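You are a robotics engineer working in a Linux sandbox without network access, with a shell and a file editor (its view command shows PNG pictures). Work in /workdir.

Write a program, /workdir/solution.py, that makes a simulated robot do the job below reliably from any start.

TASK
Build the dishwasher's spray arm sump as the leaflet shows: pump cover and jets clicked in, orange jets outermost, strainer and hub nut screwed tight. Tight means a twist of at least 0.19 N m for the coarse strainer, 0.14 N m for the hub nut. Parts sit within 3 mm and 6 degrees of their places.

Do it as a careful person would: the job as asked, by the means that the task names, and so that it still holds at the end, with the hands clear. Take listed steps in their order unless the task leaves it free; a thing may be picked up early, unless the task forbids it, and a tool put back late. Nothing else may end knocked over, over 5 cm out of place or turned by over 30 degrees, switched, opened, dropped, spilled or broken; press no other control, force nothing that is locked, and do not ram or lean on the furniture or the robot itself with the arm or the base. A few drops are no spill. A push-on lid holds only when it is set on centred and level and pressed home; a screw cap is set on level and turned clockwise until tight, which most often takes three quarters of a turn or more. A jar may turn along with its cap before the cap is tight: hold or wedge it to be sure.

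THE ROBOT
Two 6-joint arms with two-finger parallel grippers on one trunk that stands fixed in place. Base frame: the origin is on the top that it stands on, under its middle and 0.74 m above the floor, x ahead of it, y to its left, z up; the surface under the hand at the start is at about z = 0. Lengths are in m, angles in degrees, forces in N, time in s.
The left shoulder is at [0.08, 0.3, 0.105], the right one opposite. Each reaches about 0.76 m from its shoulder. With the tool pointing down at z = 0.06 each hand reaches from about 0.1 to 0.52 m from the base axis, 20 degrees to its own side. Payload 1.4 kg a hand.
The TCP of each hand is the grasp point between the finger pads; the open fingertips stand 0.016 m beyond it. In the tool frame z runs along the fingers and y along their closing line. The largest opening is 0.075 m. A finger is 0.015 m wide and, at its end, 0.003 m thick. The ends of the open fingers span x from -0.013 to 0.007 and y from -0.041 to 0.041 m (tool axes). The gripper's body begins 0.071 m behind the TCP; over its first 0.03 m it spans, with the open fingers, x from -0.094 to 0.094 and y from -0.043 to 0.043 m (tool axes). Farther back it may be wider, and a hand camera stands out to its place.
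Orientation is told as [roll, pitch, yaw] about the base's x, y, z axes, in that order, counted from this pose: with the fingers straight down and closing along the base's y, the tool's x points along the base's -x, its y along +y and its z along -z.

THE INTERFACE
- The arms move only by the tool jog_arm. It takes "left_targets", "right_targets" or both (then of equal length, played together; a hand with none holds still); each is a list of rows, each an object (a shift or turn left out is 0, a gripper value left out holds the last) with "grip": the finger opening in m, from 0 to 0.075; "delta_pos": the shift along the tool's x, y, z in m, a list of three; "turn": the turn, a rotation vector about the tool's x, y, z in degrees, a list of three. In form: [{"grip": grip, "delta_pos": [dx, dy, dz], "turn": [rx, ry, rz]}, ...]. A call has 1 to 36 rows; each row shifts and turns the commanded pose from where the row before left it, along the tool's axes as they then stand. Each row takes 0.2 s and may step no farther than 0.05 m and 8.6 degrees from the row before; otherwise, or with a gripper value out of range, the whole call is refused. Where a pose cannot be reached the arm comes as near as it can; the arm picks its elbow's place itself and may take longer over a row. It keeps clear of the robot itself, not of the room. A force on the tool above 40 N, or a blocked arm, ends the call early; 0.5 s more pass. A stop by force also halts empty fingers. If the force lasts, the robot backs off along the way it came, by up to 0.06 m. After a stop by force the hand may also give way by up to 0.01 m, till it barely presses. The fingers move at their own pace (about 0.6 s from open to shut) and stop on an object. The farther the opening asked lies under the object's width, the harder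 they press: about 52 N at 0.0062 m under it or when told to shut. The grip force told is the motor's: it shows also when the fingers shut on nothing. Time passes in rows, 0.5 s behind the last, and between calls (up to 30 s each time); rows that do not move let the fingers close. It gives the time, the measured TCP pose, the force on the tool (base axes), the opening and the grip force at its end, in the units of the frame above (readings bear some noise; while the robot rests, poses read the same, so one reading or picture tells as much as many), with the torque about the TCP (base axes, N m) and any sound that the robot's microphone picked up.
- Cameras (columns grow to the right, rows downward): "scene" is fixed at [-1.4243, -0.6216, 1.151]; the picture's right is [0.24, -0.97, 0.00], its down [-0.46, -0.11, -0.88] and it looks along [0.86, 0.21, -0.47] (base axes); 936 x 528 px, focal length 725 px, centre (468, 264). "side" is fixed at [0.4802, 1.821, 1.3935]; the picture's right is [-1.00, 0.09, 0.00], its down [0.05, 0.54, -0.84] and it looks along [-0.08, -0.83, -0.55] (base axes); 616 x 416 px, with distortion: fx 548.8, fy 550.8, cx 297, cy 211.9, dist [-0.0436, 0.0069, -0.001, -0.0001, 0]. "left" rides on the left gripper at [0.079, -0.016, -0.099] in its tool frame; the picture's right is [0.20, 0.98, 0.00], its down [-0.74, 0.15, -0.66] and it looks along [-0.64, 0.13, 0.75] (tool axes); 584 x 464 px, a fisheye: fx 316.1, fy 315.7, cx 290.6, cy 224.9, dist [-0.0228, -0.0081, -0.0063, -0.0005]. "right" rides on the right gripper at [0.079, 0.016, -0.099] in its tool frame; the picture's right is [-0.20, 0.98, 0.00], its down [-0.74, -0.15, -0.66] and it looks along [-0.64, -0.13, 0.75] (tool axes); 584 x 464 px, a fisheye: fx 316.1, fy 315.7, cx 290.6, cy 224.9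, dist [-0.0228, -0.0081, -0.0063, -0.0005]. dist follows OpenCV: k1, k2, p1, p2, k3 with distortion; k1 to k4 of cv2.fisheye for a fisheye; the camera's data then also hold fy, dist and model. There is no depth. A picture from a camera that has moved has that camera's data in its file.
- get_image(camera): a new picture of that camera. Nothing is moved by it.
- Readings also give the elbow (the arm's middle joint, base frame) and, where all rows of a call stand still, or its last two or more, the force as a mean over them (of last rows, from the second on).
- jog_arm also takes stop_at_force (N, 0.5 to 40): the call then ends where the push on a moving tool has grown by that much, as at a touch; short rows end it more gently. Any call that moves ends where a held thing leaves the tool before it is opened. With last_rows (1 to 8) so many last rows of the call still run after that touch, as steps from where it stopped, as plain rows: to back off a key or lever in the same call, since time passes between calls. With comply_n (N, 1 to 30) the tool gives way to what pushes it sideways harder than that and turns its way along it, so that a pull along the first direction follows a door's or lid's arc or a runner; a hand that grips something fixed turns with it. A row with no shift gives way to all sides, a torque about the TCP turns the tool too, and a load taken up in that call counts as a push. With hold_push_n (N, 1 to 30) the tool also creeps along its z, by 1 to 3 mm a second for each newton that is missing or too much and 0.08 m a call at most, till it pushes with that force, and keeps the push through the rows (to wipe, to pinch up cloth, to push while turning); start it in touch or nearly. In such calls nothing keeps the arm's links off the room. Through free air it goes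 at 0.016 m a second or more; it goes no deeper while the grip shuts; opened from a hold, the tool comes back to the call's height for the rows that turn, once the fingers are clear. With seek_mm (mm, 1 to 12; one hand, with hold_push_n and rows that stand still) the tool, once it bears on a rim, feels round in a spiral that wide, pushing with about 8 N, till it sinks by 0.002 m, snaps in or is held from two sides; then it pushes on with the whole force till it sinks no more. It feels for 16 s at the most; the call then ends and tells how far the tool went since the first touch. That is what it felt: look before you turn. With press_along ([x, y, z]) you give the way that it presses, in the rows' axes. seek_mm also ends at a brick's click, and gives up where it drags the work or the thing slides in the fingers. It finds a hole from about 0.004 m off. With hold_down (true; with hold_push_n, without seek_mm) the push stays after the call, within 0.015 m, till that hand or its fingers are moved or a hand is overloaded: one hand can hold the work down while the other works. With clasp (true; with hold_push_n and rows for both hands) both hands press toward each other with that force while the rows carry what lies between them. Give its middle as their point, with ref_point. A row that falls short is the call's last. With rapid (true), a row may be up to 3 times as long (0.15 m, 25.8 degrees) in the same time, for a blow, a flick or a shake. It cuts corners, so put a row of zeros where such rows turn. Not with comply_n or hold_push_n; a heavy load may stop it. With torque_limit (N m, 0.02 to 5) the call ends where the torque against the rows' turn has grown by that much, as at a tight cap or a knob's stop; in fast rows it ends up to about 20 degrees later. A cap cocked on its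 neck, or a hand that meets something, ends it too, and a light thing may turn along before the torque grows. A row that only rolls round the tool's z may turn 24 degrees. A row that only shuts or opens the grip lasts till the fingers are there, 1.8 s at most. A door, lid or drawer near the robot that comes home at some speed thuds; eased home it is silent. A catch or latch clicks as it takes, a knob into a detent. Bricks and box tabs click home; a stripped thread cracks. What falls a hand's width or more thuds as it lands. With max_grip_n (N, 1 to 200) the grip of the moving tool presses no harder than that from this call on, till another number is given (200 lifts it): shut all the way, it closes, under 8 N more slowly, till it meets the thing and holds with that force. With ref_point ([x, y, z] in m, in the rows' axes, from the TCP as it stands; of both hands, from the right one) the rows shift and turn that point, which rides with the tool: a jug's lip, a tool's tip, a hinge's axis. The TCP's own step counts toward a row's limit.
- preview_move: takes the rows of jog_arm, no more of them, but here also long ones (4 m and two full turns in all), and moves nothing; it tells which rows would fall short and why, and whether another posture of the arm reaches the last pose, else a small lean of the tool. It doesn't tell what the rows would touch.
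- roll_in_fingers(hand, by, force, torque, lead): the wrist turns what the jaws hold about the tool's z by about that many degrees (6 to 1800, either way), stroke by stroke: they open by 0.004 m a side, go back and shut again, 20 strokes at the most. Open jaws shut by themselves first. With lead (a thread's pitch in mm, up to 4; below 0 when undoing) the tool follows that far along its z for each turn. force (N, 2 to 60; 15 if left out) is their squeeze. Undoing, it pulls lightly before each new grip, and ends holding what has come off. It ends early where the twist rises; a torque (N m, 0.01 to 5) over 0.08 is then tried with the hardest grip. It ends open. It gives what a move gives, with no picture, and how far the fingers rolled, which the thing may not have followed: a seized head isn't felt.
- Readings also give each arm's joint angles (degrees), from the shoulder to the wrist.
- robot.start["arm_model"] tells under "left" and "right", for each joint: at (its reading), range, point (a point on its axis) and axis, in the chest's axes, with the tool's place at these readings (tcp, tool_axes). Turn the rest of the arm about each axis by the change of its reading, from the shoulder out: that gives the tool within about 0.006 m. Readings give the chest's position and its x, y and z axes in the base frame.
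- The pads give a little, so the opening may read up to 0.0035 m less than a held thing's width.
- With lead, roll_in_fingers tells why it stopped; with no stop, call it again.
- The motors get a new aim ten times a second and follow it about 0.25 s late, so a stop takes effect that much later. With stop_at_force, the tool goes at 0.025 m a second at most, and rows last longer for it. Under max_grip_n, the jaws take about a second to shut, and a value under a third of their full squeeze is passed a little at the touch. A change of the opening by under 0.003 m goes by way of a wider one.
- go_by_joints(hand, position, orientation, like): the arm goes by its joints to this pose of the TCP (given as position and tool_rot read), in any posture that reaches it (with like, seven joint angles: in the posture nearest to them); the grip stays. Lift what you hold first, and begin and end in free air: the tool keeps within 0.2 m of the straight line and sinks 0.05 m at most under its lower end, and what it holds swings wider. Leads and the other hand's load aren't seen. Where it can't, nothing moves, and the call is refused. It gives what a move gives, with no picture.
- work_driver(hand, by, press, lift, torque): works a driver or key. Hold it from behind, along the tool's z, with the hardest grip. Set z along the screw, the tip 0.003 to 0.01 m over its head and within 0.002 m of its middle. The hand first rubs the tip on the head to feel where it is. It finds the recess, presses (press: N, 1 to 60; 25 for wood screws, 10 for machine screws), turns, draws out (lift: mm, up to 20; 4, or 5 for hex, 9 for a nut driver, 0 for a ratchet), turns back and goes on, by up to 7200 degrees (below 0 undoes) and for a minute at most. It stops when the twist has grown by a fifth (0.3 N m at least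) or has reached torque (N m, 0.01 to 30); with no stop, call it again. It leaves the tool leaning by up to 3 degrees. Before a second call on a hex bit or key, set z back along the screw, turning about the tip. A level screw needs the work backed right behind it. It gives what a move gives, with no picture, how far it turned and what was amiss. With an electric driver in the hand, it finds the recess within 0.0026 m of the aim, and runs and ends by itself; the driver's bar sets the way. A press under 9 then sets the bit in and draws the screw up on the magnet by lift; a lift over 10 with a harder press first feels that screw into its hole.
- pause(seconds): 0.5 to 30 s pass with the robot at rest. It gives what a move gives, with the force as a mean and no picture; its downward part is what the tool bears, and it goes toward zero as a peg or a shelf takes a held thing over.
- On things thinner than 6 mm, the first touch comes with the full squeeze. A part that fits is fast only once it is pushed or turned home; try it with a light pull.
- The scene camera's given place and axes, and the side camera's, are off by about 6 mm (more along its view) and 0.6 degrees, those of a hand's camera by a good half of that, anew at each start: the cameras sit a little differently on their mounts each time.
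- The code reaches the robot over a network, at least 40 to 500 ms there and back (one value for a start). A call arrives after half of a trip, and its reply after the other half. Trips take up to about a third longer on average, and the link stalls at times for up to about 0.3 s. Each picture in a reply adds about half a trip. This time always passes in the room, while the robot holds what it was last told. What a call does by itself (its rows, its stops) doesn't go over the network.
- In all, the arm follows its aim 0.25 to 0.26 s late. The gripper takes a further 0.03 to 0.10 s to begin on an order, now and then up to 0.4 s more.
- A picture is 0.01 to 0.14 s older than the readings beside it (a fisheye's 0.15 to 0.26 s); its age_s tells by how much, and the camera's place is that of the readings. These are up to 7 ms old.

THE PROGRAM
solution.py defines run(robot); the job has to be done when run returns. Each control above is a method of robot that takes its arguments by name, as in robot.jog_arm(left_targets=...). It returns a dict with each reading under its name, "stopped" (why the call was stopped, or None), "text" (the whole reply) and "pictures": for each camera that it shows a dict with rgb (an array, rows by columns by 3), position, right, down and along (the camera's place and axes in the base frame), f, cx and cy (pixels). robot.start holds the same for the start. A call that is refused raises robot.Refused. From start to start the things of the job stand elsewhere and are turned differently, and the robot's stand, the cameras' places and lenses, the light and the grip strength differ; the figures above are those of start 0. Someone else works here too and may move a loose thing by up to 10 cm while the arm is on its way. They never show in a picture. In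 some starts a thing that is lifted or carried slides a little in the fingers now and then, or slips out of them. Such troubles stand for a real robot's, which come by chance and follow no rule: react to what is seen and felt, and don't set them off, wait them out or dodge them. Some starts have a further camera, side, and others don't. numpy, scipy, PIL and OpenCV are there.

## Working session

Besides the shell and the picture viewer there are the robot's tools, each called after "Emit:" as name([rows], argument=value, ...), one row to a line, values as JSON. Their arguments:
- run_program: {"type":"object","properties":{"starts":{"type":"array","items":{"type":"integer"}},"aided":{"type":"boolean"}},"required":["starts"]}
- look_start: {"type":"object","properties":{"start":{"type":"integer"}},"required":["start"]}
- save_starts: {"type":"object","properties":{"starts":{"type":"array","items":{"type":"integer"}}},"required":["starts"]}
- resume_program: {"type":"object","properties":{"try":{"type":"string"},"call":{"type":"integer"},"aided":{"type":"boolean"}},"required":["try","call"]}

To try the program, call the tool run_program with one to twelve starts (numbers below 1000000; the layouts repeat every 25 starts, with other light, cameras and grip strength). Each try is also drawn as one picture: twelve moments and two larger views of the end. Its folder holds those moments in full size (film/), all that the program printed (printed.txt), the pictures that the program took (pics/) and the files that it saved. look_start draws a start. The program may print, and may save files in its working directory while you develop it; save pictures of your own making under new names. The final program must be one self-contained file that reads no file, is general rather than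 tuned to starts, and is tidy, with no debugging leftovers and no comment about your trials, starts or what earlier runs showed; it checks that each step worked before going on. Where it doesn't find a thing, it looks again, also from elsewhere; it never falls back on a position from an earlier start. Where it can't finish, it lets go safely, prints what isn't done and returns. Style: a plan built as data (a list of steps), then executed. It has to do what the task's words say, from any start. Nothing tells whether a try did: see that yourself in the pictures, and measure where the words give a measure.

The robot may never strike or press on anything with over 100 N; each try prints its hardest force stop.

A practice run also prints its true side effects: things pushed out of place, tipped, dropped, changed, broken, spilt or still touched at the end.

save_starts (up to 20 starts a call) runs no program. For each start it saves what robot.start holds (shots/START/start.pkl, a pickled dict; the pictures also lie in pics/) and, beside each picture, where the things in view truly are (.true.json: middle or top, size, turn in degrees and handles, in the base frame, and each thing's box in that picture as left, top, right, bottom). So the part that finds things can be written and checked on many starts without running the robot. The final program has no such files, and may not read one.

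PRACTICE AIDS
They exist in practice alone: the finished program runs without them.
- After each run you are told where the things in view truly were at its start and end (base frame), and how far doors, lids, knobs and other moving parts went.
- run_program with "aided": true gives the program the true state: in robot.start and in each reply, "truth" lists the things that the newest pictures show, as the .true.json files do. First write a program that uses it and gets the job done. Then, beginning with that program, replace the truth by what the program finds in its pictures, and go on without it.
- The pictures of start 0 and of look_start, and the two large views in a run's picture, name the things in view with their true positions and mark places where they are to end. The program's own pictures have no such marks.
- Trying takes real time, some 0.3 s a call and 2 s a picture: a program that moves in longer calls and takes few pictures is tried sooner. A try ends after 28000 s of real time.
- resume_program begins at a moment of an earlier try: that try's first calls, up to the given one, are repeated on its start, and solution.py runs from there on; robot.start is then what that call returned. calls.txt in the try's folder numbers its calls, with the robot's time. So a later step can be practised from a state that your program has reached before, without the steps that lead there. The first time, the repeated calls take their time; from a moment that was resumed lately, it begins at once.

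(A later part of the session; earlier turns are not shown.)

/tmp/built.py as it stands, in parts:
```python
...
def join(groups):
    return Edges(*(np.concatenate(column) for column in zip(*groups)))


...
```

```bash
cd /workdir && sed -n 1627,1668p runs/017_start147/dev.txt | sed -E 's/hardest press[^|]*(\| stops so far: [0-9]+)?//; s/ resid \[[^]]*\]//; s/\.0([] ])/\1/g; s/  */ /g' | cut -c1-200
```

```text
===== align spray arm 0
 c776 r t1272 [349.3 -187.8 247] w28.7 g0 F [3.8 0.8 3.8] T[-0.12 0.05 0.01] lag [-0.6 0 0.6 -1.1 0.9 -0.7] 
 look 777 0.60 166 moved [0.2 -1 -1.3] [-0.2 0.3 0.2] 
 turn 0.66 135 96.46 TRUE [463 -160 125] tilt 0 yaw 96 err [-4.6 3.2 -1.4]
 align -5.68
 c778 r t1278 [407.5 -52.5 159] w10.5 g0 F [4.9 4.4 3.4] T[0.03 0.10 -0.01] lag [0.6 -1.4 1.3 -1.3 -1.5 1.1] 
 look 779 0.68 197 moved [-0.2 1.1 -2] [-0.1 0.2 0.1] 
 sight spray arm 0.56 81 by [0.6 0.1 -0.3] [0 -0 0.2] at [459 -156.7 123.3] TRUE [463 -160 125] tilt 0 yaw 96 err [-4.6 3.2 -1.4]
 c780 r t1280 [411.1 -50 137.6] w10.5 g0 F [6.9 5.1 3.6] T[0.05 0.11 -0.01] lag [0.6 -1.8 1.9 -1.3 -1 0.7] 
 miss [-2.7 -0.6 1.6 -0.1 -0.4 0.2] way [1 -1 1 -1 -1 1] fr [2.6 11.3 10.8 9.7 6.7 8]
 c781 r t1281 [408.6 -50.9 139.2] w10.5 g0 F [5.9 4.2 3.7] T[0.01 0.10 -0.02] lag [0.2 -1.1 1 -0.9 -0.4 0.7] 
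 miss [-0.3 0.4 0 0.1 -0.2 -0] way [1 -1 1 -1 -1 1] fr [2.6 11.3 10.8 9.7 6.7 8]
 c782 r t1283 [426.4 -41.3 147.8] w10.5 g0 F [-5.9 -5.5 -4.1] T[0.07 0.00 0.06] lag [-0.3 2.4 -2 2 -0.8 -1] 
 c783 r t1284 [424.4 -43.3 143] w10.6 g0 F [6.4 6.6 5.7] T[-0.04 0.02 -0.05] lag [-0.3 -1.2 2 -0.3 0.9 1.4] 
 c784 r t1288 [352 -191.7 242.6] w10.5 g0 F [3.7 0.6 4.3] T[-0.09 0.08 0.02] lag [-0.7 -2.3 3.1 -3.6 2.4 -1.4] 
 look 785 0.59 171 moved [0.8 -1.1 -0.6] [-0.2 0.1 0] 
 turn 0.60 139 97.11 TRUE [463 -160 125] tilt 0 yaw 97 err [-4.6 3.2 -1.4]
 align -6.32
 c786 r t1294 [405.8 -51.9 158.4] w10.5 g0 F [5.7 4.5 3.9] T[0.02 0.13 -0.03] lag [0.5 -2.1 2.4 -1.9 -1.3 0.9] 
 look 787 0.69 203 moved [-1.4 0.5 -2.4] [-0.2 0.3 0.1] 
 sight spray arm 0.53 77 by [0.4 -0.2 -0.1] [-0.1 -0 0] at [458.8 -157 123.5] TRUE [463 -160 125] tilt 0 yaw 97 err [-4.6 3.2 -1.4]
 c788 r t1296 [408.7 -51.6 137.4] w10.5 g0 F [6.5 5.1 2.8] T[0.04 0.14 -0.02] lag [0.4 -1.4 1.2 -0.8 -0.6 0.8] 
 miss [-2.2 0.6 1.2 0.1 0.1 0.2] way [1 -1 1 -1 -1 1] fr [2.6 13 13.4 10 7.1 9]
 c789 r t1297 [407.2 -51.3 137.5] w10.5 g0 F [5.7 5.3 2.5] T[0.04 0.09 0.00] lag [0.3 -1.2 0.9 -0.7 -0.6 0.8] 
 miss [-0.8 0.3 1 0.7 0.3 -1.1] way [1 -1 1 -1 -1 1] fr [2.6 13 13.4 10 7.1 9]
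 c790 r t1299 [427.1 -38.9 148.2] w10.5 g0 F [-6.6 -6.3 -4.9] T[0.04 -0.06 0.12] lag [-0.2 1.5 -0.4 0.9 -0.9 -0.7] 
 c791 r t1301 [422.3 -41 141.3] w10.6 g0 F [5.9 5.9 4.4] T[-0.05 -0.03 -0.06] lag [-0.4 -1 1.3 0.4 0.3 1.1] 
 c792 r t1305 [350.8 -193.7 245.7] w10.5 g0 F [3.3 0.1 3.6] T[-0.09 0.04 0.03] lag [-0.6 -1.3 2.7 -3.2 2.8 -1] 
 look 793 0.60 172 moved [-0.3 -0.9 -1.5] [-0.2 0.4 -0] 
 turn 0.60 139 95.98 TRUE [463 -160 125] tilt 0 yaw 95 err [-4.6 3.2 -1.4]
 align -5.20
 c794 r t1310 [408.1 -50 155.6] w10.5 g0 F [7.4 5.6 3.9] T[0.03 0.12 -0.03] lag [0.4 -2.1 1.5 -1.1 -1.5 0.6] 
 look 795 0.70 203 moved [-1.3 1.5 -2.4] [-0.2 0.4 0.2] 
 sight spray arm 0.54 76 by [0.5 0.3 0.5] [-0 -0 0.2] at [458.9 -156.6 124.1] TRUE [463 -160 125] tilt 0 yaw 95 err [-4.6 3.2 -1.4]
 c796 r t1312 [411.5 -49.9 142.3] w10.5 g0 F [7.8 5 3.1] T[0.01 0.13 -0.05] lag [0.4 -1.4 1.8 -1 -0.7 0.7] 
 miss [-2.3 -0.1 -2.4 -0.2 0.2 0] way [1 -1 1 -1 -1 1] fr [2.6 12.8 12.1 7.7 6.5 8.9]
 c797 r t1313 [410.9 -50.5 140.3] w10.5 g0 F [7.3 5 3.3] T[0.02 0.13 0.00] lag [0.4 -1 0.7 -0.1 -0.5 0.9] 
 miss [-1.7 0.6 -0.4 -0.1 0.3 0] way [1 -1 1 -1 -1 1] fr [2.6 12.8 12.1 7.7 6.5 8.9]
 c798 r t1315 [428.1 -39.7 148.1] w10.5 g0 F [-6.6 -6.1 -5.1] T[0.08 -0.03 0.05] lag [-0.2 1.3 -0.2 0.6 -0.9 -0.6] 
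 c799 r t1317 [424.5 -43.9 142.9] w10.6 g0 F [6.2 5.9 4.6] T[-0.05 0.02 -0.09] lag [-0.3 -1.6 2.4 -0.6 0.9 1.3] 
 c800 r t1321 [351.4 -191.3 244.3] w10.5 g0 F [4.9 -0.3 3.6] T[-0.13 0.04 0.04] lag [-0.7 -1.7 2.6 -2.8 2.4 -1.5] 
 look 801 0.59 170 moved [0.2 -0.4 -0.6] [-0 0.3 -0.1] 
```

```bash
cd /workdir && grep -n "TROUBLE\|=====" runs/017_start118/dev.txt | head -18; X='^  miss|spot |  tilt |confirm |option|  hold' W=200 dev/ar 017_start118 1 112 1 | grep -vE "^ c[0-9]+ r t[0-9]+ \[[^]]*\] w[0-9.]+ g[0-9]+ F \[[^]]*\] *$"
```

```text
1:===== insert check valve 0
165:===== insert impeller 0
223:===== click pump cover 0
369:TROUBLE the pump cover does not go in 
370:===== click pump cover 1
416:===== insert steel screen 0
513:===== insert fine filter 0
618:===== screw coarse strainer 0
799:===== insert thrust washer 0
863:===== insert spray arm 0
927:===== screw hub nut 0
1109:TROUBLE the hub nut cannot be taken hold of where it lies 
1110:===== screw hub nut 1
1195:TROUBLE the fingers do not get round the hub nut 
1196:===== screw hub nut 2
1567:===== align spray arm 0
1584:===== click blue jet 0
1649:===== click blue jet 0
 look 93 0.80 221 moved [-0.6 0.3 -0.2] [-0.1 0.1 -0.1] TRUE [435 -223 87] tilt 2 yaw -11 err [-4.4 -9.8 -1.2]
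 seat off [-1.3 5.1 43] [0.8 1.7 0.1]
 look 98 0.72 167 moved [-0.4 -0.1 -0.5] [-0.1 0.1 -0] TRUE [435 -229 60] tilt 0 yaw -11 err [-4.5 -9.3 -1.4]
 seat off [-0.9 -0.6 15.8] [0.1 -0.1 0.1]
 probe got 4.20
 down 3.54
 look 114 0.74 183 moved [-0.1 1 -0.9] [-0.1 0.1 0.2] TRUE [434 -227 70] tilt 1 yaw -11 err [-4.5 -8.8 -1.1]
 seat off [-1.9 1.7 26.1] [-0.3 -0.6 -0]
 look 117 0.70 169 moved [0 0.1 0.2] [-0 -0 0.1] TRUE [436 -229 60] tilt 1 yaw -12 err [-5.1 -9 -1.1]
 seat off [-0.8 -0.4 16.1] [-0.1 1.2 -0.4]
 probe got 4.95
 down 4.66
 c128 r t231 [433.1 -240.5 56.2] w53.2 g38 F [-5.4 3.7 29.5] stopped in row 8 (right hand): the force on the tool passed its limit at 40 N (the readings are from after the stop); 
 look 133 0.66 155 moved [0.2 1.4 -0.7] [-0.1 0.1 0.2] TRUE [435 -228 51] tilt 1 yaw -11 err [-5 -9.2 -1.2]
 seat off [-1.9 0.3 7] [-0.4 1.5 0.3]
 look 136 0.71 165 moved [0.1 0 0.1] [0 0 -0.1] TRUE [435 -228 58] tilt 1 yaw -11 err [-4.4 -9.3 -0.8]
 seat off [-1 0.2 14.4] [-0.5 0.2 0.6]
 probe got 4.24
 down 3.71
 c147 r t264 [432 -239.8 55.5] w53.2 g39 F [3.4 2.3 28] stopped in row 8 (right hand): the force on the tool passed its limit at 40 N (the readings are from after the stop); 
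 look 152 0.71 174 moved [-0.2 0.4 -0.3] [-0.1 0 0.1] TRUE [431 -229 61] tilt 1 yaw -12 err [-4.8 -8.7 -1.2]
 seat off [-5.5 -0.2 17] [-0.7 1.2 -0.3]
 look 157 0.77 237 moved [0 -0.2 -0.2] [-0 0 -0.1] TRUE [435 -228 60] tilt 1 yaw -5 err [-3.9 -9.2 -1.7]
 seat off [-0.3 0.5 15.5] [0.3 -0.2 6]
TROUBLE the pump cover does not go in 
===== click pump cover 1
```

```bash
cd /workdir && F='s/hardest press[^|]*(\| stops so far: [0-9]+)?//; s/ resid \[[^]]*\]//; s/ lag \[[^]]*\]//; s/\.0([] ])/\1/g; s/  */ /g'; sed -n 223,416p runs/017_start118/dev.txt | grep -vE '^  miss|spot |  tilt |confirm |option' | sed -E "$F" | awk '/seat off/{n++} n>=2' | cut -c1-170 | awk 'NR<24 || NR>78'; echo; for d in runs/017_*; do echo -n "$(basename $d): "; awk '/===== click pump/{on=1} /===== insert steel/{on=0} on' $d/dev.txt | grep -B1 -E "heard" | sed -E "$F" | grep -oE "(probe got|down|sought) [-0-9.]+|F \[[^]]*\]|heard.*|\{'hold" | tr '\n' ' '; echo; done
```

```text
 seat off [-0.9 -0.6 15.8] [0.1 -0.1 0.1]
 c99 r t180 [431.4 -239.8 64.6] w53.2 g39 F [6.9 -0.6 0] T[0.04 0.05 0.08] 
 c100 r t181 [431.1 -239.6 63.3] w53.2 g39 F [6.5 -0.3 -0.1] T[0.03 0.09 0.07] 
 c101 r t183 [431.9 -239.7 58.3] w53.2 g38 F [5.7 0.6 1.6] T[-0.03 -0.01 0.05] 
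 probe got 4.20
 c102 r t185 [432.1 -239.5 57.6] w53.2 g38 F [6 -0.3 3.2] T[-0.11 0.01 0.18] 
 down 3.54
 c103 r t188 [431.8 -240.5 56.4] w53.2 g39 F [3 0.1 7.8] T[-0.29 -0.19 0.07] 
 c104 r t189 [432.3 -240.2 56.8] w53.2 g38 F [-0.3 -0.6 3.5] T[-0.25 -0.14 0.08] 
 c105 r t191 [431.5 -242.2 54] w53.2 g39 F [4.2 1.2 19.8] T[-0.86 1.04 0.28] 
 c106 r t192 [432 -241.7 55.3] w53.2 g39 F [4.3 1 4.3] T[-0.32 0.30 0.18] 
 c107 r t195 [429.9 -242.6 52.5] w53.2 g38 F [2.6 2.7 23.2] T[-1.03 0.91 0.21] 
 c108 r t196 [431.7 -242.2 54.8] w53.2 g38 F [2.6 0.6 5.2] T[-0.33 0.31 0.13] 
 c109 r t199 [428.5 -242.6 47.3] w53.2 g39 F [4 2.3 28.2] T[-1.03 0.96 0.18] 
 c110 r t200 [431.3 -242.2 53.2] w53.2 g38 F [-0.3 1.2 5.6] T[-0.28 0.20 0.08] 
 c111 r t201 [431.7 -241.6 54] w53.2 g39 F [1.9 0.7 2.9] T[-0.11 0.08 0.01] 
 c112 r t203 [430.8 -241.6 60.3] w53.2 g39 F [0.5 1.1 -3.4] T[0.03 -0.07 0.01] 
 c113 r t205 [430.8 -238.4 81.1] w53.2 g38 F [-6.8 1.5 -2.3] T[-0.02 -0.01 -0.05] 
 hold 0.78 78 0.79 80 centre [-0.1 -0.2 9.2] turn [-0.3 -0 -0.1]
 look 114 0.74 183 moved [-0.1 1 -0.9] [-0.1 0.1 0.2] TRUE [434 -227 70] tilt 1 yaw -11 err [-4.5 -8.8 -1.1]
 seat off [-1.9 1.7 26.1] [-0.3 -0.6 -0]
 c115 r t208 [430.6 -238 76.7] w53.2 g39 F [-7.4 1.5 -1.7] T[-0.05 -0.01 -0.09] 
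 c116 r t210 [431.9 -239.8 70.6] w53.2 g39 F [-6.3 1 -1.9] T[-0.07 -0.07 0.06] 
TROUBLE the pump cover does not go in 
===== click pump cover 1
 c158 r t281 [355.2 -195.9 243.6] w53.2 g38 F [2.9 -1.6 3.4] T[-0.03 0.12 -0.06] 
 hold 0.62 62 0.71 71 centre [-0.1 -0.1 9.2] turn [-0.1 -0.1 -0]
 look 159 0.77 393 moved [-0.6 -0.9 0.4] [-0.1 0.1 -0.2] TRUE [359 -187 235] tilt 23 yaw -5 err [-1.9 -5 -0.9]
 sump True 0.76 394 [429.6 -169 -0.2] -2.71
seat 42.80 joints [-1.9 23.3 81.4 75.3 10.3 -90.8]
 c160 r t284 [435.5 -234.4 98.8] w53.2 g39 F [-5.6 -0.7 -2.6] T[0.05 0.04 0.05] 
 hold 0.76 77 0.78 79 centre [-0.1 -0.2 9.2] turn [-0.3 -0.1 -0.1]
 look 161 0.79 223 moved [-0 0.1 -1] [-0.1 0.1 0] TRUE [440 -223 88] tilt 1 yaw -11 err [-4.7 -9.3 -1.4]
 seat off [3.9 5.6 43.8] [1 -0.5 0.4]
 c162 r t287 [428.6 -237.5 75.7] w53.2 g39 F [3.2 -0.6 2.1] T[0.09 0.08 0.02] 
 c163 r t289 [429.5 -237.9 75.2] w53.2 g38 F [-1.8 0.5 1.3] T[0.06 0.06 -0.08] 
 c164 r t291 [433.4 -238.2 71.3] w53.2 g39 F [-1.3 -0.2 2.3] T[0.00 0.12 -0.05] 
 c165 r t292 [430.3 -238.6 66.7] w53.2 g38 F [0.4 1.1 2.3] T[0.03 0.09 -0.10] 
 c166 r t294 [431.9 -239.5 66.4] w53.2 g38 F [-1.8 1.4 0.9] T[0.05 0.02 0.06] 
 c167 r t295 [432.7 -240.1 64.9] w53.2 g39 F [6.8 0.5 0.5] T[0.03 0.04 0.06] 
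 c168 r t297 [431.6 -239.9 68.6] w53.2 g39 F [6.7 0.2 0.4] T[0.04 0.05 -0.02] 
 hold 0.78 79 0.79 80 centre [-0.2 -0.2 9.2] turn [-0.3 -0.1 -0]
 look 169 0.74 167 moved [0.1 0.3 -0.3] [-0 0.1 -0] TRUE [435 -229 58] tilt 1 yaw -10 err [-4.3 -9.1 -0.8]
 seat off [-0.8 -0.5 14.4] [-0.3 -0.2 1.2]
 c170 r t299 [430.8 -239.5 63.6] w53.2 g38 F [5.8 0 1.7] T[0.04 0.03 0.08] 
 c171 r t300 [431.9 -239.5 63.9] w53.2 g38 F [5.1 -0.6 0.3] T[0.04 0.00 0.08] 
 c172 r t302 [432.6 -239.3 59.2] w53.2 g39 F [6.3 -0.2 0.7] T[0.05 0.05 0.06] 
 probe got 5.12
 c173 r t304 [432.3 -239.5 59.2] w53.2 g39 F [-1.3 -0.2 -1.6] T[0.02 -0.08 0.01] 
 c174 r t314 [433 -238.9 52.9] w53.2 g39 F [0.8 -0.4 8.7] T[-0.13 -0.01 0.05] {'hold_push_n': 18, 'seek_mm': 3} the right tool went since the first touch: [0.0006, 0.0001
 sought -1.21
 down -1.21
 c175 r t315 [433 -239 53] w53.2 g39 F [3.5 -0.2 2.6] T[-0.03 0.13 0.12] 
 c176 r t316 [433 -239 53] w53.2 g38 F [4 -0.2 2.3] T[-0.09 0.22 0.14] 
 c177 r t318 [433.4 -238 53.3] w74.1 g0 F [3.3 -0.3 1.5] T[0.02 0.06 0.01] {'max_grip_n': 200} 
 c178 r t320 [430.7 -238.5 74.2] w74.1 g0 F [0.2 1.5 -3] T[0.02 -0.05 -0.06] 
===== insert steel screen 0

017_start103: down 0.26 F [-2.3 -0.8 8.8] heard: snap 
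017_start108: down 0.85 F [-2.9 1.9 8.2] heard: snap 
017_start109: down 0.15 F [4.4 1.2 5.2] heard: snap 
017_start110: down -0.61 F [4.2 0.2 6.2] heard: snap 
017_start113: down 0.47 F [-0.4 -2.1 11.4] heard: snap 
017_start115: down -0.07 F [2.7 -0.6 6.9] heard: snap 
017_start117: down 0.77 F [-0.4 0.7 8.5] heard: snap 
017_start118: F [-1.3 -0.2 -1.6] F [0.8 -0.4 8.7] {'hold heard: snap | stopped in row 10 (right hand): it sank and bears again, or is held from two sides; the commanded pose is now the measured one 
017_start119: down 0.25 F [-1.6 -0.7 9.8] heard: snap 
017_start123: F [3.8 0.8 2.8] F [2.7 0.1 7.5] {'hold heard: snap | stopped in row 10 (right hand): it sank and bears again, or is held from two sides; the commanded pose is now the measured one 
017_start126: down -0.10 F [-0.9 -1 10.6] heard: snap 
017_start147: probe got 2.33 F [5 -0.8 1.6] heard: snap 
```

```bash
cd /workdir && cat > dev/st1.py <<'E'
import re,glob,collections,numpy as np
D=collections.defaultdict(list);P=collections.defaultdict(list)
for f in sorted(glob.glob('/workdir/runs/01[67]*/dev.txt')):
    k=None;wait=False;probe=None
    for l in open(f):
        if l.startswith('====='): k=' '.join(l.split()[2:-1]);wait=False
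        if 'probe got' in l: probe=float(l.split()[-1]);sought=None
        if l.startswith('  sought'): sought=float(l.split()[-1])
        if l.startswith('  down'): wait=True;down=float(l.split()[-1])
        if l.startswith('  seat off') and wait:
            wait=False
            if 'jet' in k or 'cover' in k: continue
            v=[float(x) for x in re.findall(r'-?[\d.]+',l)]
            D[k].append('%s%.1f/%.1f'%('*' if sought is not None else '',np.hypot(*v[:2]),v[2]))
            P[k].append('%.1f%s'%(probe,'>%.1f'%sought if sought is not None else ''))
for k in D: print(k,' '.join(D[k]));print('    probes',' '.join(P[k]))
E
python3 dev/st1.py
```

```text
check valve 0.4/1.6 1.0/-0.0 1.2/1.4 0.2/2.1 0.4/1.7 0.4/1.5 0.9/3.6 *1.3/0.1 1.3/0.5 1.1/2.3 0.6/1.0 0.3/0.3 1.7/0.3 1.0/-0.4 1.2/0.9 0.8/-1.2 0.2/1.1 1.0/1.3 0.4/-0.4 1.7/0.5 1.1/1.1
    probes 8.9 6.1 6.2 8.9 4.5 6.9 9.4 11.0>0.4 8.6 7.8 7.4 6.7 8.4 5.2 8.8 7.7 9.2 7.8 7.0 9.9 8.9
impeller 1.0/0.5 *0.8/3.7 1.7/0.6 1.1/5.7 0.9/0.7 1.0/2.4 1.0/-0.3 1.3/6.7 1.0/1.0 1.2/0.6 0.3/4.8 1.1/0.3 0.9/0.7 1.3/0.4 0.8/5.4 *0.2/-1.4 *0.6/8.1 1.1/0.8 0.4/1.5 1.7/0.4 1.4/4.8 0.9/0.2 0.8/0.4 0.6/0.2 0.9/3.6 1.2/0.5 1.6/0.6 0.9/3.8 *0.9/-2.9
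    probes 9.1 16.2>15.3 11.4 11.4 10.5 9.8 8.1 10.6 10.0 8.5 10.1 11.2 11.2 9.2 11.1 12.1>-0.9 11.8>-0.9 10.3 9.2 5.3 9.0 9.6 10.5 7.5 9.6 9.4 8.8 8.2 11.6>-3.7
steel screen 1.1/-0.4 1.2/-0.5 2.3/1.3 1.7/1.5 0.6/-0.4 0.2/0.8 0.7/0.1 0.9/-0.8 *1.6/4.9 *0.7/2.5 1.1/-0.7 0.8/-0.5 0.9/-0.8 1.0/-0.0 0.6/-0.9 *3.5/7.2 2.4/0.4 0.9/-0.8 1.2/-0.8 0.8/0.1
    probes 0.6 1.5 1.9 3.7 0.6 2.1 0.5 0.9 4.4>3.2 5.8>1.3 0.6 2.7 1.7 2.1 3.5 6.0>5.8 0.4 0.8 -0.4 0.4
fine filter 1.9/3.3 0.7/-0.2 0.7/-0.1 1.7/0.2 *4.7/-1.2 1.1/-0.0 0.6/0.5 0.6/2.2 1.6/-0.7 *26.0/22.9 27.9/15.8 27.8/14.8 31.3/15.3 *8.5/-1.7 4.5/1.4 *1.2/-0.7 2.3/0.9 2.4/1.6 1.1/0.2 *2.5/5.1 1.1/0.7 8.0/6.2 2.9/0.8 1.9/0.5 1.1/0.6 2.5/-0.5
    probes 43.2 39.7 41.2 41.4 45.4>1.1 38.7 38.4 40.0 39.7 43.7>33.4 41.8 40.6 42.6 43.8>-2.5 42.2 44.2>-0.1 39.7 41.5 40.0 46.2>25.4 41.5 39.4 41.7 39.3 37.8 39.0
coarse strainer 1.3/7.2 2.1/3.8 0.7/4.5 1.7/4.2 2.5/5.8 2.3/4.7 3.5/10.3 1.4/7.4 1.2/6.9 1.7/6.7 1.7/6.0 *2.9/4.8 0.1/5.9 1.5/4.5 0.9/5.1 2.3/6.4 0.6/5.4
    probes 33.3 33.6 33.9 34.7 36.1 35.0 35.6 36.4 35.9 33.9 33.3 41.3>3.5 35.9 31.6 34.0 35.8 34.8
thrust washer 2.0/2.8 0.6/3.8 0.9/2.7 0.7/3.4 0.6/3.0 0.4/4.9 1.1/5.2 1.0/3.1 0.1/3.1 0.5/3.1 0.3/1.9 0.8/5.5 0.4/3.7 0.6/5.8 0.3/1.9 0.7/1.7 0.3/3.9
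    probes 30.0 25.1 27.9 27.3 19.8 28.2 26.5 26.8 23.8 29.1 24.7 28.6 26.0 24.7 24.3 27.8 27.4
spray arm 0.9/0.6 0.5/0.2 0.4/1.0 1.4/1.6 0.3/0.5 1.5/1.1 1.1/0.4 0.5/0.1 1.5/0.0 *0.5/-2.4 *1.4/0.4 *1.6/0.5 0.7/0.7 1.4/0.2 *1.2/-0.8 0.9/0.8 *1.4/0.8
    probes 21.9 23.6 22.2 23.8 21.3 26.1 25.0 24.4 24.4 28.2>-3.3 27.0>0.1 27.5>0.9 23.3 22.0 27.4>-0.4 24.2 28.1>0.5
hub nut 1.6/12.3 0.7/13.5 1.4/12.3 1.3/12.4 0.8/12.6 0.8/12.5 1.6/2.9 3.3/14.3 1.3/12.3 0.9/12.4 *1.6/12.4 *5.5/14.1 *4.3/14.2 0.8/12.7 0.2/11.8 0.3/12.9 1.1/12.5 0.5/11.0 0.4/12.1 0.4/13.2
    probes 12.2 11.6 12.1 12.1 12.4 11.8 12.8 14.0 11.7 12.9 15.2>11.8 15.5>14.5 16.0>15.1 12.7 11.9 12.7 12.0 11.0 11.4 13.1
```

```bash
cd /workdir && F='s/hardest press[^|]*(\| stops so far: [0-9]+)?//; s/ resid \[[^]]*\]//; s/ lag \[[^]]*\]//; s/ T\[[^]]*\]//; s/ way \[.*//; s/\.0([] ])/\1/g; s/  */ /g'; sed -n 927,1290p runs/017_start118/dev.txt | grep -E '=====|TROUBLE|^grasp|  lay|option|find hub|TRUE.*err|SLID' | grep -v "^  look\|^  sight\|confirm" | sed -E "$F" | cut -c1-170; sed -n 1165,1195p runs/017_start118/dev.txt | sed -E "$F" | cut -c1-170
```

```text
===== screw hub nut 0
 option 32.20 36 0 43.61 -inf
 option 32.20 42 0 31.61 -inf
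 lay 164.24 True [130 -112.5 17.4] axis [93.3 25 -25.9]
grasp hub nut width 32.20 tool z [-12.3 -42.5 -89.7] joints [46.7 -5.7 132.2 77.2 -11.7 26]
 find hub nut []
 find hub nut [64.4 145 299.3 -333.7 31.1 179.7 63 20.2 541.7 -249 20.9 87]
 TRUE [308 -329 29] tilt 180 yaw -57 err [-8.7 -4.7 2.1]
 option 32.20 103 0 39.33 -inf
 lay 168.33 True [130 -112.5 16] axis [96.6 25.9 0]
grasp hub nut width 32.20 tool z [32.5 -56 -76.2] joints [30 -6.1 134.3 51.7 -40.3 89.9]
 find hub nut [56.3 53 555.2 46.4 18.7 94.9]
 TRUE [131 -113 16] tilt 90 yaw -75 err [424.2 159.4 2.7]
TROUBLE the hub nut cannot be taken hold of where it lies 
===== screw hub nut 1
 turn 0.87 251 41.71 TRUE [462 -160 124] tilt 0 yaw 44 err [0.7 -10.4 -0.6]
 find hub nut [91 158.3 132.1 -108.8 14.6 91.2]
 TRUE [131 -113 16] tilt 90 yaw -75 err [1.1 4.2 -1.4]
 option 32.20 59 9 53.12 52.88
 option 32.20 59 9 45.18 50.10
grasp hub nut width 32.20 tool z [-57.7 -12.4 -80.7] joints [46.4 26.5 98.8 85.9 19.4 -28.7]
TROUBLE the fingers do not get round the hub nut 
===== screw hub nut 2
 turn 0.86 231 41.74 TRUE [461 -160 125] tilt 0 yaw 45 err [1.7 -10.4 -1.6]
 option 32.20 59 9 37.20 50.10
 option 32.20 63 9 25.20 50.10
grasp hub nut width 32.20 tool z [-34.5 -7.1 -93.6] joints [50.4 12.6 107 76.7 12.7 -36.5]
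grasp hub nut width 32.20 tool z [16.1 62.2 -76.6] joints [7.6 20.8 60 81.6 36.5 62]
 miss [-2.1 0.4 -6.3 0.2 -0.7 -0.8]
 c523 r t990 [141.6 -105.4 30.1] w47.9 g0 F [6.2 2 9.1] 
 miss [-1.5 -1.4 -3.7 -0 0.5 0.2]
 c524 r t992 [141.2 -105.1 29.3] w47.9 g0 F [6.4 3 11.5] 
 miss [-1.2 -1.8 -2.8 -0.2 1 0.4]
 c525 r t994 [141.1 -105.2 29.1] w47.9 g0 F [4.5 1 15.5] 
 c526 r t995 [141.1 -105.1 29.2] w47.9 g0 F [1.3 -0.5 10.7] 
 c527 r t996 [141.9 -105 29.4] w47.9 g0 F [-3.6 -3.1 3.7] 
 miss [3.8 -0.6 5.3 -0.1 0.8 0.1]
 c528 r t998 [142.3 -105.9 30.7] w47.9 g0 F [-3.2 -2.1 4.8] 
 miss [3.5 0.3 3.8 0 0.1 -0.2]
 c529 r t1000 [143.1 -106.7 32.3] w47.8 g0 F [-6 -1.4 2.8] 
 miss [2.8 1.2 2.1 0.2 -0.6 -0.7]
 c530 r t1001 [145.9 -108.1 32.7] w47.9 g0 F [-1.8 -0.3 -0.1] 
 miss [0.1 2.5 1.7 0.2 -0.6 0.3]
 c531 r t1003 [145.9 -107.7 32.8] w47.9 g0 F [0.4 -1.4 -0.8] 
 miss [0.1 2.1 1.6 0.3 -0.5 0.5]
 look 532 0.89 39 moved [0.1 0.2 -0] [0 -0 -0] 
 sight hub nut 0.81 41 by [0.2 -0 0.4] [-0 0.1 -0.1] at [132.7 -108.5 16.9] TRUE [131 -113 16] tilt 90 yaw -75 err [1.4 4.6 0.5]
 miss [-5.4 0.6 -5.9 0.3 -0.4 0.4]
 c533 r t1005 [144.3 -104.6 32.3] w47.7 g0 F [-2.9 -5.3 3.1] 
 miss [-3.7 -2.1 -5.7 0.6 -0.4 -0.2]
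 c534 r t1007 [144.3 -104.5 34.6] w47.7 g0 F [0.4 -5.7 8.2] 
 miss [-3.5 -1.9 -8.1 1.5 -1.2 -0.5]
 c535 r t1009 [142.8 -105.6 32.7] w47.2 g0 F [7.7 -2.3 18.6] 
 c536 r t1010 [143.5 -104.9 33.1] w47.3 g0 F [4.2 -3.7 13] 
 c537 r t1012 [144.6 -105.3 34.8] w47.7 g0 F [-0.6 -4.4 5.6] 
 miss [1.7 0.2 -0.2 1.5 -1.3 -1.2]
 c538 r t1013 [144.9 -106 34.8] w47.7 g0 F [0.3 -2.9 4.8] 
 miss [1.5 0.9 -0.1 1.3 -1.3 -1.7]
TROUBLE the fingers do not get round the hub nut 
```

```bash
cd /workdir && X='spot |  tilt |confirm |option' W=190 dev/ar 017_start103 2 20 1; grep -A12 "===== click blue jet 1" runs/017_start103/dev.txt | head -0; awk '/===== click blue jet 1/{on=1} on' runs/017_start103/dev.txt | grep -E "find|grasp|TRUE.*jet|confirm blue|sight blue" | head -12 | cut -c1-170
```

```text
===== click blue jet 0
grasp blue jet width 15.40 tool z [-6.6 -27.1 -96] joints [-34.4 -3.4 109.9 67.7 -15.1 -69.9]
 c558 r t1062 [274.4 -437.7 138.9] w28.7 g0 F [3.9 -1.4 2.3] 
 look 559 0.74 147 moved [-1.1 2.4 -0.2] [0.3 0.1 0.2] 
 sight blue jet 0.92 40 by [-0.1 -1.1 -0.2] [-0.5 0.3 0] at [268.8 -452.2 33.9] TRUE [265 -451 33] tilt 0 yaw -90 err [3.9 -0.2 1.1]
 c560 r t1065 [270.5 -442.4 71] w28.7 g0 F [0.7 1 2.2] 
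 look 561 0.76 171 moved [-1.6 1.4 -0.4] [0.1 0.1 -0.1] 
 sight blue jet 0.96 42 by [-0.2 -0.4 -0.3] [-0.5 0.4 0] at [268.6 -452.7 33.6] TRUE [265 -451 33] tilt 0 yaw -90 err [3.8 -1.2 0.9]
 miss [1.7 -2 -2.4 -1 -0.2 -0.1]
 c562 r t1067 [270.5 -444 69.8] w28.7 g0 F [0.8 0 1.9] 
 miss [0.3 -0.1 -1.6 -0.5 0.1 -0]
 c563 r t1068 [269.2 -447.4 54.2] w28.7 g0 F [1.2 0.4 2.9] 
 look 564 0.76 170 moved [-0.2 0.6 -0] [0 -0 0] 
 sight blue jet 0.94 42 by [-0.1 -0.1 -0] [-0 0 0] at [268.5 -452.7 33.5] TRUE [265 -451 33] tilt 0 yaw -90 err [3.6 -1.7 0.6]
 miss [0.5 -1.2 -3 0.1 0 0.2]
 c565 r t1070 [269.4 -449.6 49.9] w28.7 g0 F [1.2 1.7 2.9] 
 miss [0.2 0.4 1 0.2 -0.5 -0.1]
 c566 r t1072 [269.1 -451.9 48.8] w20.9 g34 F [0.7 0.9 2.6] {'max_grip_n': 40} 
 c567 r t1073 [269 -452 48.8] w28.6 g0 F [0.6 0.5 2] {'max_grip_n': 200} 
TROUBLE the jaws have not shut on the blue jet 
===== click blue jet 1
  confirm blue jet 0.80 88 [0.7 1.0 0.2]
  confirm blue jet 0.78 82 [0.9 0.4 -2.2]
  confirm blue jet 0.73 96 [0.7 -0.2 -0.2]
  confirm blue jet 0.74 99 [1.0 -0.3 0.1]
grasp blue jet width 15.40 tool z [9.4 -29.9 -95.0] joints [-34.3 -7.5 114.2 58.8 -11.2 -39.4]
  sight blue jet 0.96 44 by [0.3 -0.7 -0.2] [-0.0 0.0 0.0] at [269.5 -452.4 33.5] TRUE [265.0 -451.0 33.0] tilt 0 yaw -90.0 err [4.2 -0.8 0.7]
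  sight blue jet 0.95 41 by [0.1 -0.1 -0.2] [-0.0 0.0 0.0] at [269.6 -452.6 33.3] TRUE [265.0 -451.0 33.0] tilt 0 yaw -90.0 err [4.5 -1.4 0.5]
  sight blue jet 0.95 40 by [-0.1 -0.1 -0.0] [-0.0 0.0 0.0] at [269.5 -452.7 33.2] TRUE [265.0 -451.0 33.0] tilt 0 yaw -90.0 err [4.6 -1.6 0.3]
grasp blue jet width 15.40 tool z [30.8 -17.7 -93.5] joints [-29.1 -0.4 108.8 50.8 -0.3 -0.8]
  sight blue jet 0.98 35 by [0.8 -1.8 0.1] [-0.0 -0.0 0.0] at [328.4 -451.3 32.1] TRUE [323.0 -451.0 33.0] tilt 0 yaw -90.0 err [4.6 1.5 -1.0]
  sight blue jet 0.98 35 by [0.1 -0.2 0.3] [-0.0 0.0 -0.0] at [328.5 -451.4 32.5] TRUE [323.0 -451.0 33.0] tilt 0 yaw -90.0 err [5.4 -0.3 -0.9]
  sight blue jet 0.96 34 by [-0.0 -0.1 0.2] [0.0 0.0 -0.0] at [328.5 -451.5 32.7] TRUE [323.0 -451.0 33.0] tilt 0 yaw -90.0 err [5.5 -0.4 -0.5]
```

```bash
cd /workdir && F='s/hardest press[^|]*(\| stops so far: [0-9]+)?//; s/ resid \[[^]]*\]//; s/ lag \[[^]]*\]//; s/ T\[[^]]*\]//; s/ way \[.*//; s/\.0([] ])/\1/g; s/  */ /g'; awk '/===== insert fine filter 1/{on=1} /===== insert fine filter 3/{exit} on' runs/017_start109/dev.txt | grep -E "=====|TROUBLE|SEATED|sight|seat off|probe|down|SLID|find fine|spot fine|confirm fine|tilt [0-9]+ \[|^seat|  lay|^grasp" | sed -E "$F" | cut -c1-170; cat dev/reloc.py | head -40; cat dev/findtest.py | head -40
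```

```text
===== insert fine filter 1
seat 55.43 joints [31.7 27 64.7 72.1 -5.2 -16.4]
 sight steel screen 0.80 138 by [-2.3 0.2 0.8] [-0 -0.4 0.2] at [427.9 -154.2 79.7] TRUE [432 -159 81] tilt 0 yaw -90 err [-1.8 4.6 -2.1]
 seat off [-2 2.3 75] [1.8 0.9 -1.3]
 sight steel screen 0.69 115 by [0.1 -0 0] [0.1 -0.1 0] at [428 -154.2 79.7] TRUE [432 -159 81] tilt 0 yaw -90 err [-4.1 4.8 -1.3]
 seat off [-0.1 -0.8 50.3] [-0.6 0.2 0.7]
 probe got 42.63
 down 13.46
 sight steel screen 0.54 84 by [-0.6 0.4 -0.5] [0.1 0 0.3] at [427.4 -153.8 79.2] TRUE [432 -159 81] tilt 0 yaw -90 err [-4 4.8 -1.3]
 seat off [29.9 9.2 15.3] [2.8 -6.7 -0.1]
 sight steel screen 0.60 103 by [0.5 -0.6 0.6] [-0.1 -0.2 -0.3] at [427.9 -154.4 79.8] TRUE [432 -159 81] tilt 0 yaw -90 err [-4.6 5.2 -1.8]
 seat off [0.8 -0.9 66.1] [0.8 -1.3 0.2]
 sight steel screen 0.51 99 by [1 -0.1 -0.6] [0.1 -0.1 -0.7] at [429 -154.5 79.2] TRUE [432 -159 81] tilt 0 yaw -90 err [-4.1 4.6 -1.2]
 seat off [-2.2 -0.2 54.9] [-0.1 0.7 1.8]
 probe got 43.76
 down -1.48
 sight steel screen 0.55 85 by [-1.2 0.6 -0.7] [-0 -0 0.5] at [427.8 -153.9 78.5] TRUE [432 -159 81] tilt 0 yaw -90 err [-3 4.5 -1.8]
 seat off [7.8 3.3 -1.7] [-0.4 0.4 4.4]
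 sight steel screen 0.63 104 by [0.2 -0.4 0.9] [-0 0.1 0.2] at [428 -154.3 79.4] TRUE [432 -159 81] tilt 0 yaw -90 err [-4.2 5.1 -2.5]
 seat off [-1.5 -0.5 48.1] [-0.5 1.2 0.5]
 sight steel screen 0.64 108 by [0.2 0.1 0] [-0 0 0] at [428.2 -154.3 79.4] TRUE [432 -159 81] tilt 0 yaw -90 err [-4 4.7 -1.6]
 seat off [-0.5 0.2 52] [-0.2 0.9 -2.8]
 probe got 42.18
 down 1.55
 sight steel screen 0.62 92 by [-0 -0 -0.7] [0.1 0.2 -0.2] at [428.2 -154.3 78.8] TRUE [432 -159 81] tilt 0 yaw -90 err [-3.8 4.7 -1.6]
 seat off [4.5 -0.5 1.4] [-0.1 -0.9 -0.7]
 sight fine filter 0.25 40 by [0.2 -1.9 -1.3] [0 0 0] at [420.2 -82.9 54.8] TRUE [419 -86 82] tilt 138 yaw -79 err [1 5.1 -25.9]
 sight fine filter 0.36 66 by [-0.3 3.7 2.9] [0.1 -0.1 -0] at [419.7 -77.2 59] TRUE [419 -86 82] tilt 138 yaw -79 err [1 5.1 -25.9]
 sight fine filter 0.20 39 by [4.3 -1.4 1.9] [0 -0.1 -0.1] at [424.3 -82.3 58] TRUE [419 -86 82] tilt 138 yaw -79 err [1 5.1 -25.9]
 sight fine filter 0.35 70 by [3.2 0.5 2.1] [0.1 -0.2 -0] at [423.2 -80.5 58.2] TRUE [419 -86 82] tilt 138 yaw -79 err [1 5.1 -25.9]
TROUBLE the fine filter does not sit in its place 
===== insert fine filter 2
 confirm fine filter 0.30 101 [3.4 -0.2 1.3]
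 spot fine filter 0.31 [365 307.5 0] 0
 tilt 0 [(-45, (0.18), 6)]
 tilt 90 [(-32, (0.24), 97), (-43, (0.19), 101), (-45, (0.18), 83)]
 spot fine filter 0.24 [510 192.5 0] 0
 tilt 0 [(-82, (0.17), 11)]
 tilt 90 [(-76, (0.13), 94), (-81, (0.15), 94), (-85, (0.12), 92)]
 find fine filter []
 spot fine filter 0.30 [365 307.5 0] 0
 tilt 0 [(-45, (0.18), 6)]
 tilt 90 [(-32, (0.24), 97), (-43, (0.19), 101), (-45, (0.18), 83)]
 spot fine filter 0.12 [522.5 185 0] 0
 tilt 0 [(-139, (0.14), 8)]
 tilt 90 [(-118, (0.15), 87), (-129, (0.13), 97), (-139, (0.11), 83)]
 find fine filter []
 spot fine filter 0.30 [365 307.5 0] 0
 tilt 0 [(-45, (0.18), 6)]
 tilt 90 [(-32, (0.24), 97), (-43, (0.19), 101), (-45, (0.18), 83)]
 spot fine filter 0.17 [427.5 -95 0] 0
 tilt 0 [(-116, (0.18), 3)]
 tilt 90 [(-67, (0.23), 89), (-71, (0.22), 95), (-72, (0.23), 91)]
 spot fine filter 0.12 [522.5 185 0] 0
 tilt 0 [(-139, (0.14), 8)]
 tilt 90 [(-118, (0.15), 87), (-129, (0.13), 97), (-139, (0.11), 83)]
 find fine filter []
TROUBLE no fine filter is to be seen 
"""re-finding the sump in logged views after a pretended push"""
from vw import *
from fake import Fake
import n_job,j_finding,k_bench,devlog,time,os
from n_job import *
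os.chdir('/tmp');L=[]
j_finding.say=k_bench.say=lambda *a:L.append(' '.join(devlog.fmt(x) for x in a))
rng=np.random.default_rng(1)
for spec in sys.argv[1:]:
    r,n=spec.split(':');v=lv(R(r),int(n));o=[]
    for k in range(4):
        job=Job(Fake(0));b=job.bench;T=[t for t in things(v) if t];b.things=[b.robot]+T;b.located=True
        job.arm.drift.ways=lambda:v.d['ways']
        true=b.one(TUB).pose.copy()
        M=shifted(turn_about(true[:3,3],Z*rng.normal()*4),heading([0,90,rng.uniform(0,360),rng.uniform(0,360)][k])*[0,.03,.09,.05][k]) if k else np.eye(4)
        for t in T:
            if t.placed and t.kind is not BEHIND: t.pose=M@t.pose
        L.clear();t0=time.time();ok=b.locate_sump(v);d,a=gap(b.one(TUB).pose,true)
        o.append('%s %.1fmm %.1fdeg %.1fs %s'%(ok,d*1000,a,time.time()-t0,(len(L),sorted(' '.join(l.split()[2:4]) for l in L if l.startswith('  sump'))[::-1][:5])))
    print(spec,*o,sep='\n  ')
from ds import *
from j_finding import *
import j_finding,time,sys
import devlog
L=[]
j_finding.say=lambda *a:L.append(' '.join(devlog.fmt(x) for x in a))
body=Shape().tube(60,0,400).tube(57,0,145,(60,300)).tube(57,0,145,(60,-300))
for n in ([int(x) for x in sys.argv[1].split(',')] if len(sys.argv)>1 else S):
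    V=data(n);T=truth(n);t0=time.time()
    solids=[(TUB.shape,J),(JIG.shape,J),(BEHIND.shape,J),(body,np.eye(4))]
    floor=np.minimum(Room(solids[:2]).height(GRID),BOARD*MM)
    out=[];floor[(Room(solids[2:]).height(GRID)>0)|(np.linalg.norm(GRID-(.06,-.3,0),axis=-1)>.66)]=-.001
    for kind in [SCREEN,SPRAY_ARM,CUP,BOTTLE,FILTER,COVER,STRAINER,IMPELLER,VALVE,NUT,WASHER,*[BLUE_JET]*4,*[ORANGE_JET]*2]:
        allowed=Group([s for i,s in enumerate(solids) if i not in(1,2,3)]).pieces();L.clear()
        p=find(V,kind,floor,allowed,[(Group(solids[:2]+solids[3:]),np.eye(4))])
        if p is None: out.append('%s NONE'%kind.name)
        else:
          c=carry(p,kind.middle);solids.append((kind.shape,p))
          ts=[t for t in T if NAMES.get(t['name']) is kind] or [dict(centre=(.253,-.61,.043) if kind is CUP else (.338,-.613,.058),tilt=0)]
          t=min(ts,key=lambda t:np.linalg.norm(t['centre']-c));e=np.linalg.norm(t['centre']-c)*1000;tl=angle_between(p[:3,2],Z)
          if e>4.5 or abs(tl-t['tilt'])>8: out.append('%s e%.0f tilt %.0f/%d'%(L[-1],e,tl,t['tilt']))
        if len(sys.argv)>2 and sys.argv[2] in kind.name: print('\n'.join(L))
    print(n,'%.0fs'%(time.time()-t0),' | '.join(out),flush=True)
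```

```bash
cd /workdir && cat dev/vw.py | head -50; cat /tmp/ed.py; cat dev/py; cat dev/build; cat dev/t5.py
```

```text
"""vw.py run n n n ... : draws the believed things on logged views"""
from fit import *
from i_kinds import *
import i_kinds
from mont import mont
KINDS={k.name:k for k in vars(i_kinds).values() if isinstance(k,Kind)}
def R(s): return glob.glob('/workdir/runs/%s*'%s)[0]
def things(v): return [Thing(KINDS[n],p,pl) if n in KINDS else None for n,p,pl in v.d['things']]
def show(v,s=1.3,plain=False,box=None,gamma=.8):
    T=things(v);h=v.d['held']
    sol=[t.solid for i,t in enumerate(T) if t and i!=h]
    im=draw(v,[] if plain else [(Group(sol),np.eye(4))],s,gamma=gamma)
    if h is not None and not plain:
        f=v.free.copy();v.free[:]=True;cover_up(v,[carry(v.d['tool'],p) for p in gripper_pieces(round(v.d['opening']/MM))])
        e=v.visible(*T[h].solid,[(Group(sol),np.eye(4))]);v.free=f
        if len(e.point):
            for p in v.project(carry(T[h].pose,e.point)): cv2.circle(im,tuple(int(round(((q+.5)*s-.5)*16)) for q in p),16,(255,0,255),-1,cv2.LINE_AA,4)
    if box: im=im[int(box[1]*s):int(box[3]*s),int(box[0]*s):int(box[2]*s)]
    return np.ascontiguousarray(im)
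if __name__=='__main__':
    r=R(sys.argv[1]);a=sys.argv[2:];plain='p' in a;zoom='z' in a;ns=[int(x) for x in a if x.isdigit()]
    mont([show(lv(r,n),2.4 if zoom else 1.15,plain,(170,70,420,290) if zoom else None) for n in ns],3 if zoom and len(ns)>4 else 2,labels=ns)
import re
def sub(f,a,b,n=1):
    p='/workdir/src/'+f;s=open(p).read()
    assert s.count(a)>=1,(f,a)
    assert s.count(a)==n or n==0,(f,a,s.count(a))
    open(p,'w').write(s.replace(a,b))
#!/bin/bash
cd /workdir/dev; PYTHONPATH=$PYTHONPATH:/workdir/dev:/workdir/src exec python "$@"
#!/usr/bin/env python3
"""build [out]: concatenates src into one file"""
import re,sys,glob
text=''
for k in 'abcdehfgijklmn':
    part=''.join(l for l in open(glob.glob('/workdir/src/%s_*.py'%k)[0]) if not l.rstrip().endswith('# DEV'))
    text+=part.strip('\n')+'\n\n\n'
text=re.sub(r'\n{4,}','\n\n\n',text).rstrip('\n')+'\n'
open(sys.argv[1] if len(sys.argv)>1 else '/workdir/solution.py','w').write(text)
print(text.count('\n'),'lines; longest',max(map(len,text.split('\n'))))
"""full program from src, with logging"""
import sys;sys.path.insert(0,'/workdir/src')
import n_job
from n_job import *
import os,re,traceback,time
def run(robot):
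    try: n_job.run(robot)
    except Exception: say(traceback.format_exc());print(traceback.format_exc()[-500:])
    say('CPU',time.process_time())
```

```bash
cd /workdir && cp -r src old/src_017 && awk '/===== insert fine filter 2/{on=1} /===== insert fine filter 3/{exit} on' runs/017_start109/dev.txt | grep -E "^  look" | awk '{printf "%s ", $2}'; echo; awk '/===== screw hub nut 1/{on=1} /===== screw hub nut 2/{exit} on' runs/017_start113/dev.txt | grep -E "^  look" | awk '{printf "%s ", $2}'; echo; awk '/===== insert fine filter 0/{on=1} /===== insert fine filter 2/{exit} on' runs/017_start109/dev.txt | grep -E "^  look|  hold|SLID" | sed -E 's/ moved.*resid \[[^]]*\]//; s/ centre.*//' | tr '\n' ' ' | sed 's/ hold/\nhold/g' | cut -c1-150
```

```text
319 321 323 325 327 329 331 333 335 337 339 341 343 345 347 349 351 
467 468 470 472 474 476 478 480 482 484 487 
  look 198 0.70 144    look 200 0.65 108    look 203 0.65 86   
hold 0.59 95 0.62 100   look 207 0.65 78 TRUE [480.0 -361.0 59.0] tilt 1 yaw -91.0 err [-0.6 5.4 -2.0]  
hold 0.59 94 0.63 101   look 209 0.66 248 TRUE [418.0 -85.0 133.0] tilt 2 yaw -92.0 err [-3.8 5.3 -2.4]  
hold 0.61 97 0.65 103   look 213 0.62 208 TRUE [426.0 -88.0 110.0] tilt 2 yaw -93.0 err [-2.4 6.5 -3.5]  
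hold 0.56 89 0.64 102   look 218 0.63 211 TRUE [422.0 -89.0 114.0] tilt 1 yaw -95.0 err [-2.5 6.7 -2.7]  
hold 0.04 6 0.32 49   look 227 0.60 162 TRUE [430.0 -87.0 85.0] tilt 29 yaw -93.0 err [13.3 5.4 -6.0]  
hold 0.03 5 0.55 91   look 230 0.65 222 TRUE [405.0 -89.0 119.0] tilt 35 yaw -92.0 err [13.2 6.5 -7.8]  
hold 0.06 9 0.56 91   look 233 0.65 230 TRUE [407.0 -87.0 120.0] tilt 35 yaw -90.0 err [12.5 5.7 -8.3]  
hold 0.10 14 0.29 41   look 241 0.61 156 TRUE [425.0 -84.0 83.0] tilt 45 yaw -93.0 err [19.7 5.1 -10.9]  
hold 0.10 15 0.25 36   look 244 0.64 231 TRUE [405.0 -86.0 127.0] tilt 50 yaw -92.0 err [19.5 5.5 -14.0]  
hold 0.08 13 0.25 38   look 247 0.63 218 TRUE [403.0 -86.0 123.0] tilt 51 yaw -91.0 err [18.6 5.7 -13.6]  
hold 0.08 11 0.24 33   look 256 0.61 158 TRUE [423.0 -84.0 84.0] tilt 51 yaw -94.0 err [21.5 4.3 -13.2]  
hold 0.07 12 0.21 31   look 259 0.63 222 TRUE [399.0 -88.0 128.0] tilt 57 yaw -91.0 err [22.2 6.1 -15.7]  
hold 0.09 14 0.21 31   look 261 0.63 214 TRUE [399.0 -87.0 126.0] tilt 58 yaw -91.0 err [20.7 5.4 -16.4]  
hold 0.09 14 0.13 21   look 263 0.57 241 TRUE [355.0 -166.0 241.0] tilt 96 yaw -173.0 err [4.7 -2.8 -25.4]  
hold 0.09 14 0.18 27   look 265 0.61 211 TRUE [399.0 -92.0 146.0] tilt 57 yaw -77.0 err [19.1 12.2 -14.6]  
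hold 0.09 13 0.17 26   look 269 0.62 217 TRUE [400.0 -93.0 124.0] tilt 57 yaw -75.0 err [19.7 11.5 -17.2]  
hold 0.07 10 0.23 29   look 276 0.52 145 TRUE [418.0 -87.0 100.0] tilt 87 yaw -76.0 err [27.4 14.0 -28.7]  
hold 0.06 9 0.20 32   look 279 0.53 183 TRUE [394.0 -96.0 153.0] tilt 93 yaw -75.0 err [25.8 13.6 -30.4]  
hold 0.06 9 0.16 26   look 282 0.58 204 TRUE [395.0 -94.0 144.0] tilt 95 yaw -74.0 err [24.0 12.8 -32.8]  
hold 0.17 21 0.19 25   look 291 0.47 136 TRUE [406.0 -91.0 95.0] tilt 114 yaw -70.0 err [21.9 13.8 -40.8]  
hold 0.19 30 0.24 43   look 294 0.57 201 TRUE [397.0 -93.0 145.0] tilt 115 yaw -74.0 err [22.0 11.8 -40.5]  
hold 0.19 29 0.24 45   look 300 0.57 204 TRUE [398.0 -91.0 148.0] tilt 114 yaw -78.0 err [21.9 10.3 -39.6]  
hold 0.16 20 0.27 45   look 307 0.47 126 TRUE [401.0 -93.0 97.0] tilt 112 yaw -75.0 err [23.1 11.6 -39.5]   look 311 0.54 159    look 313 0.62 242    
```

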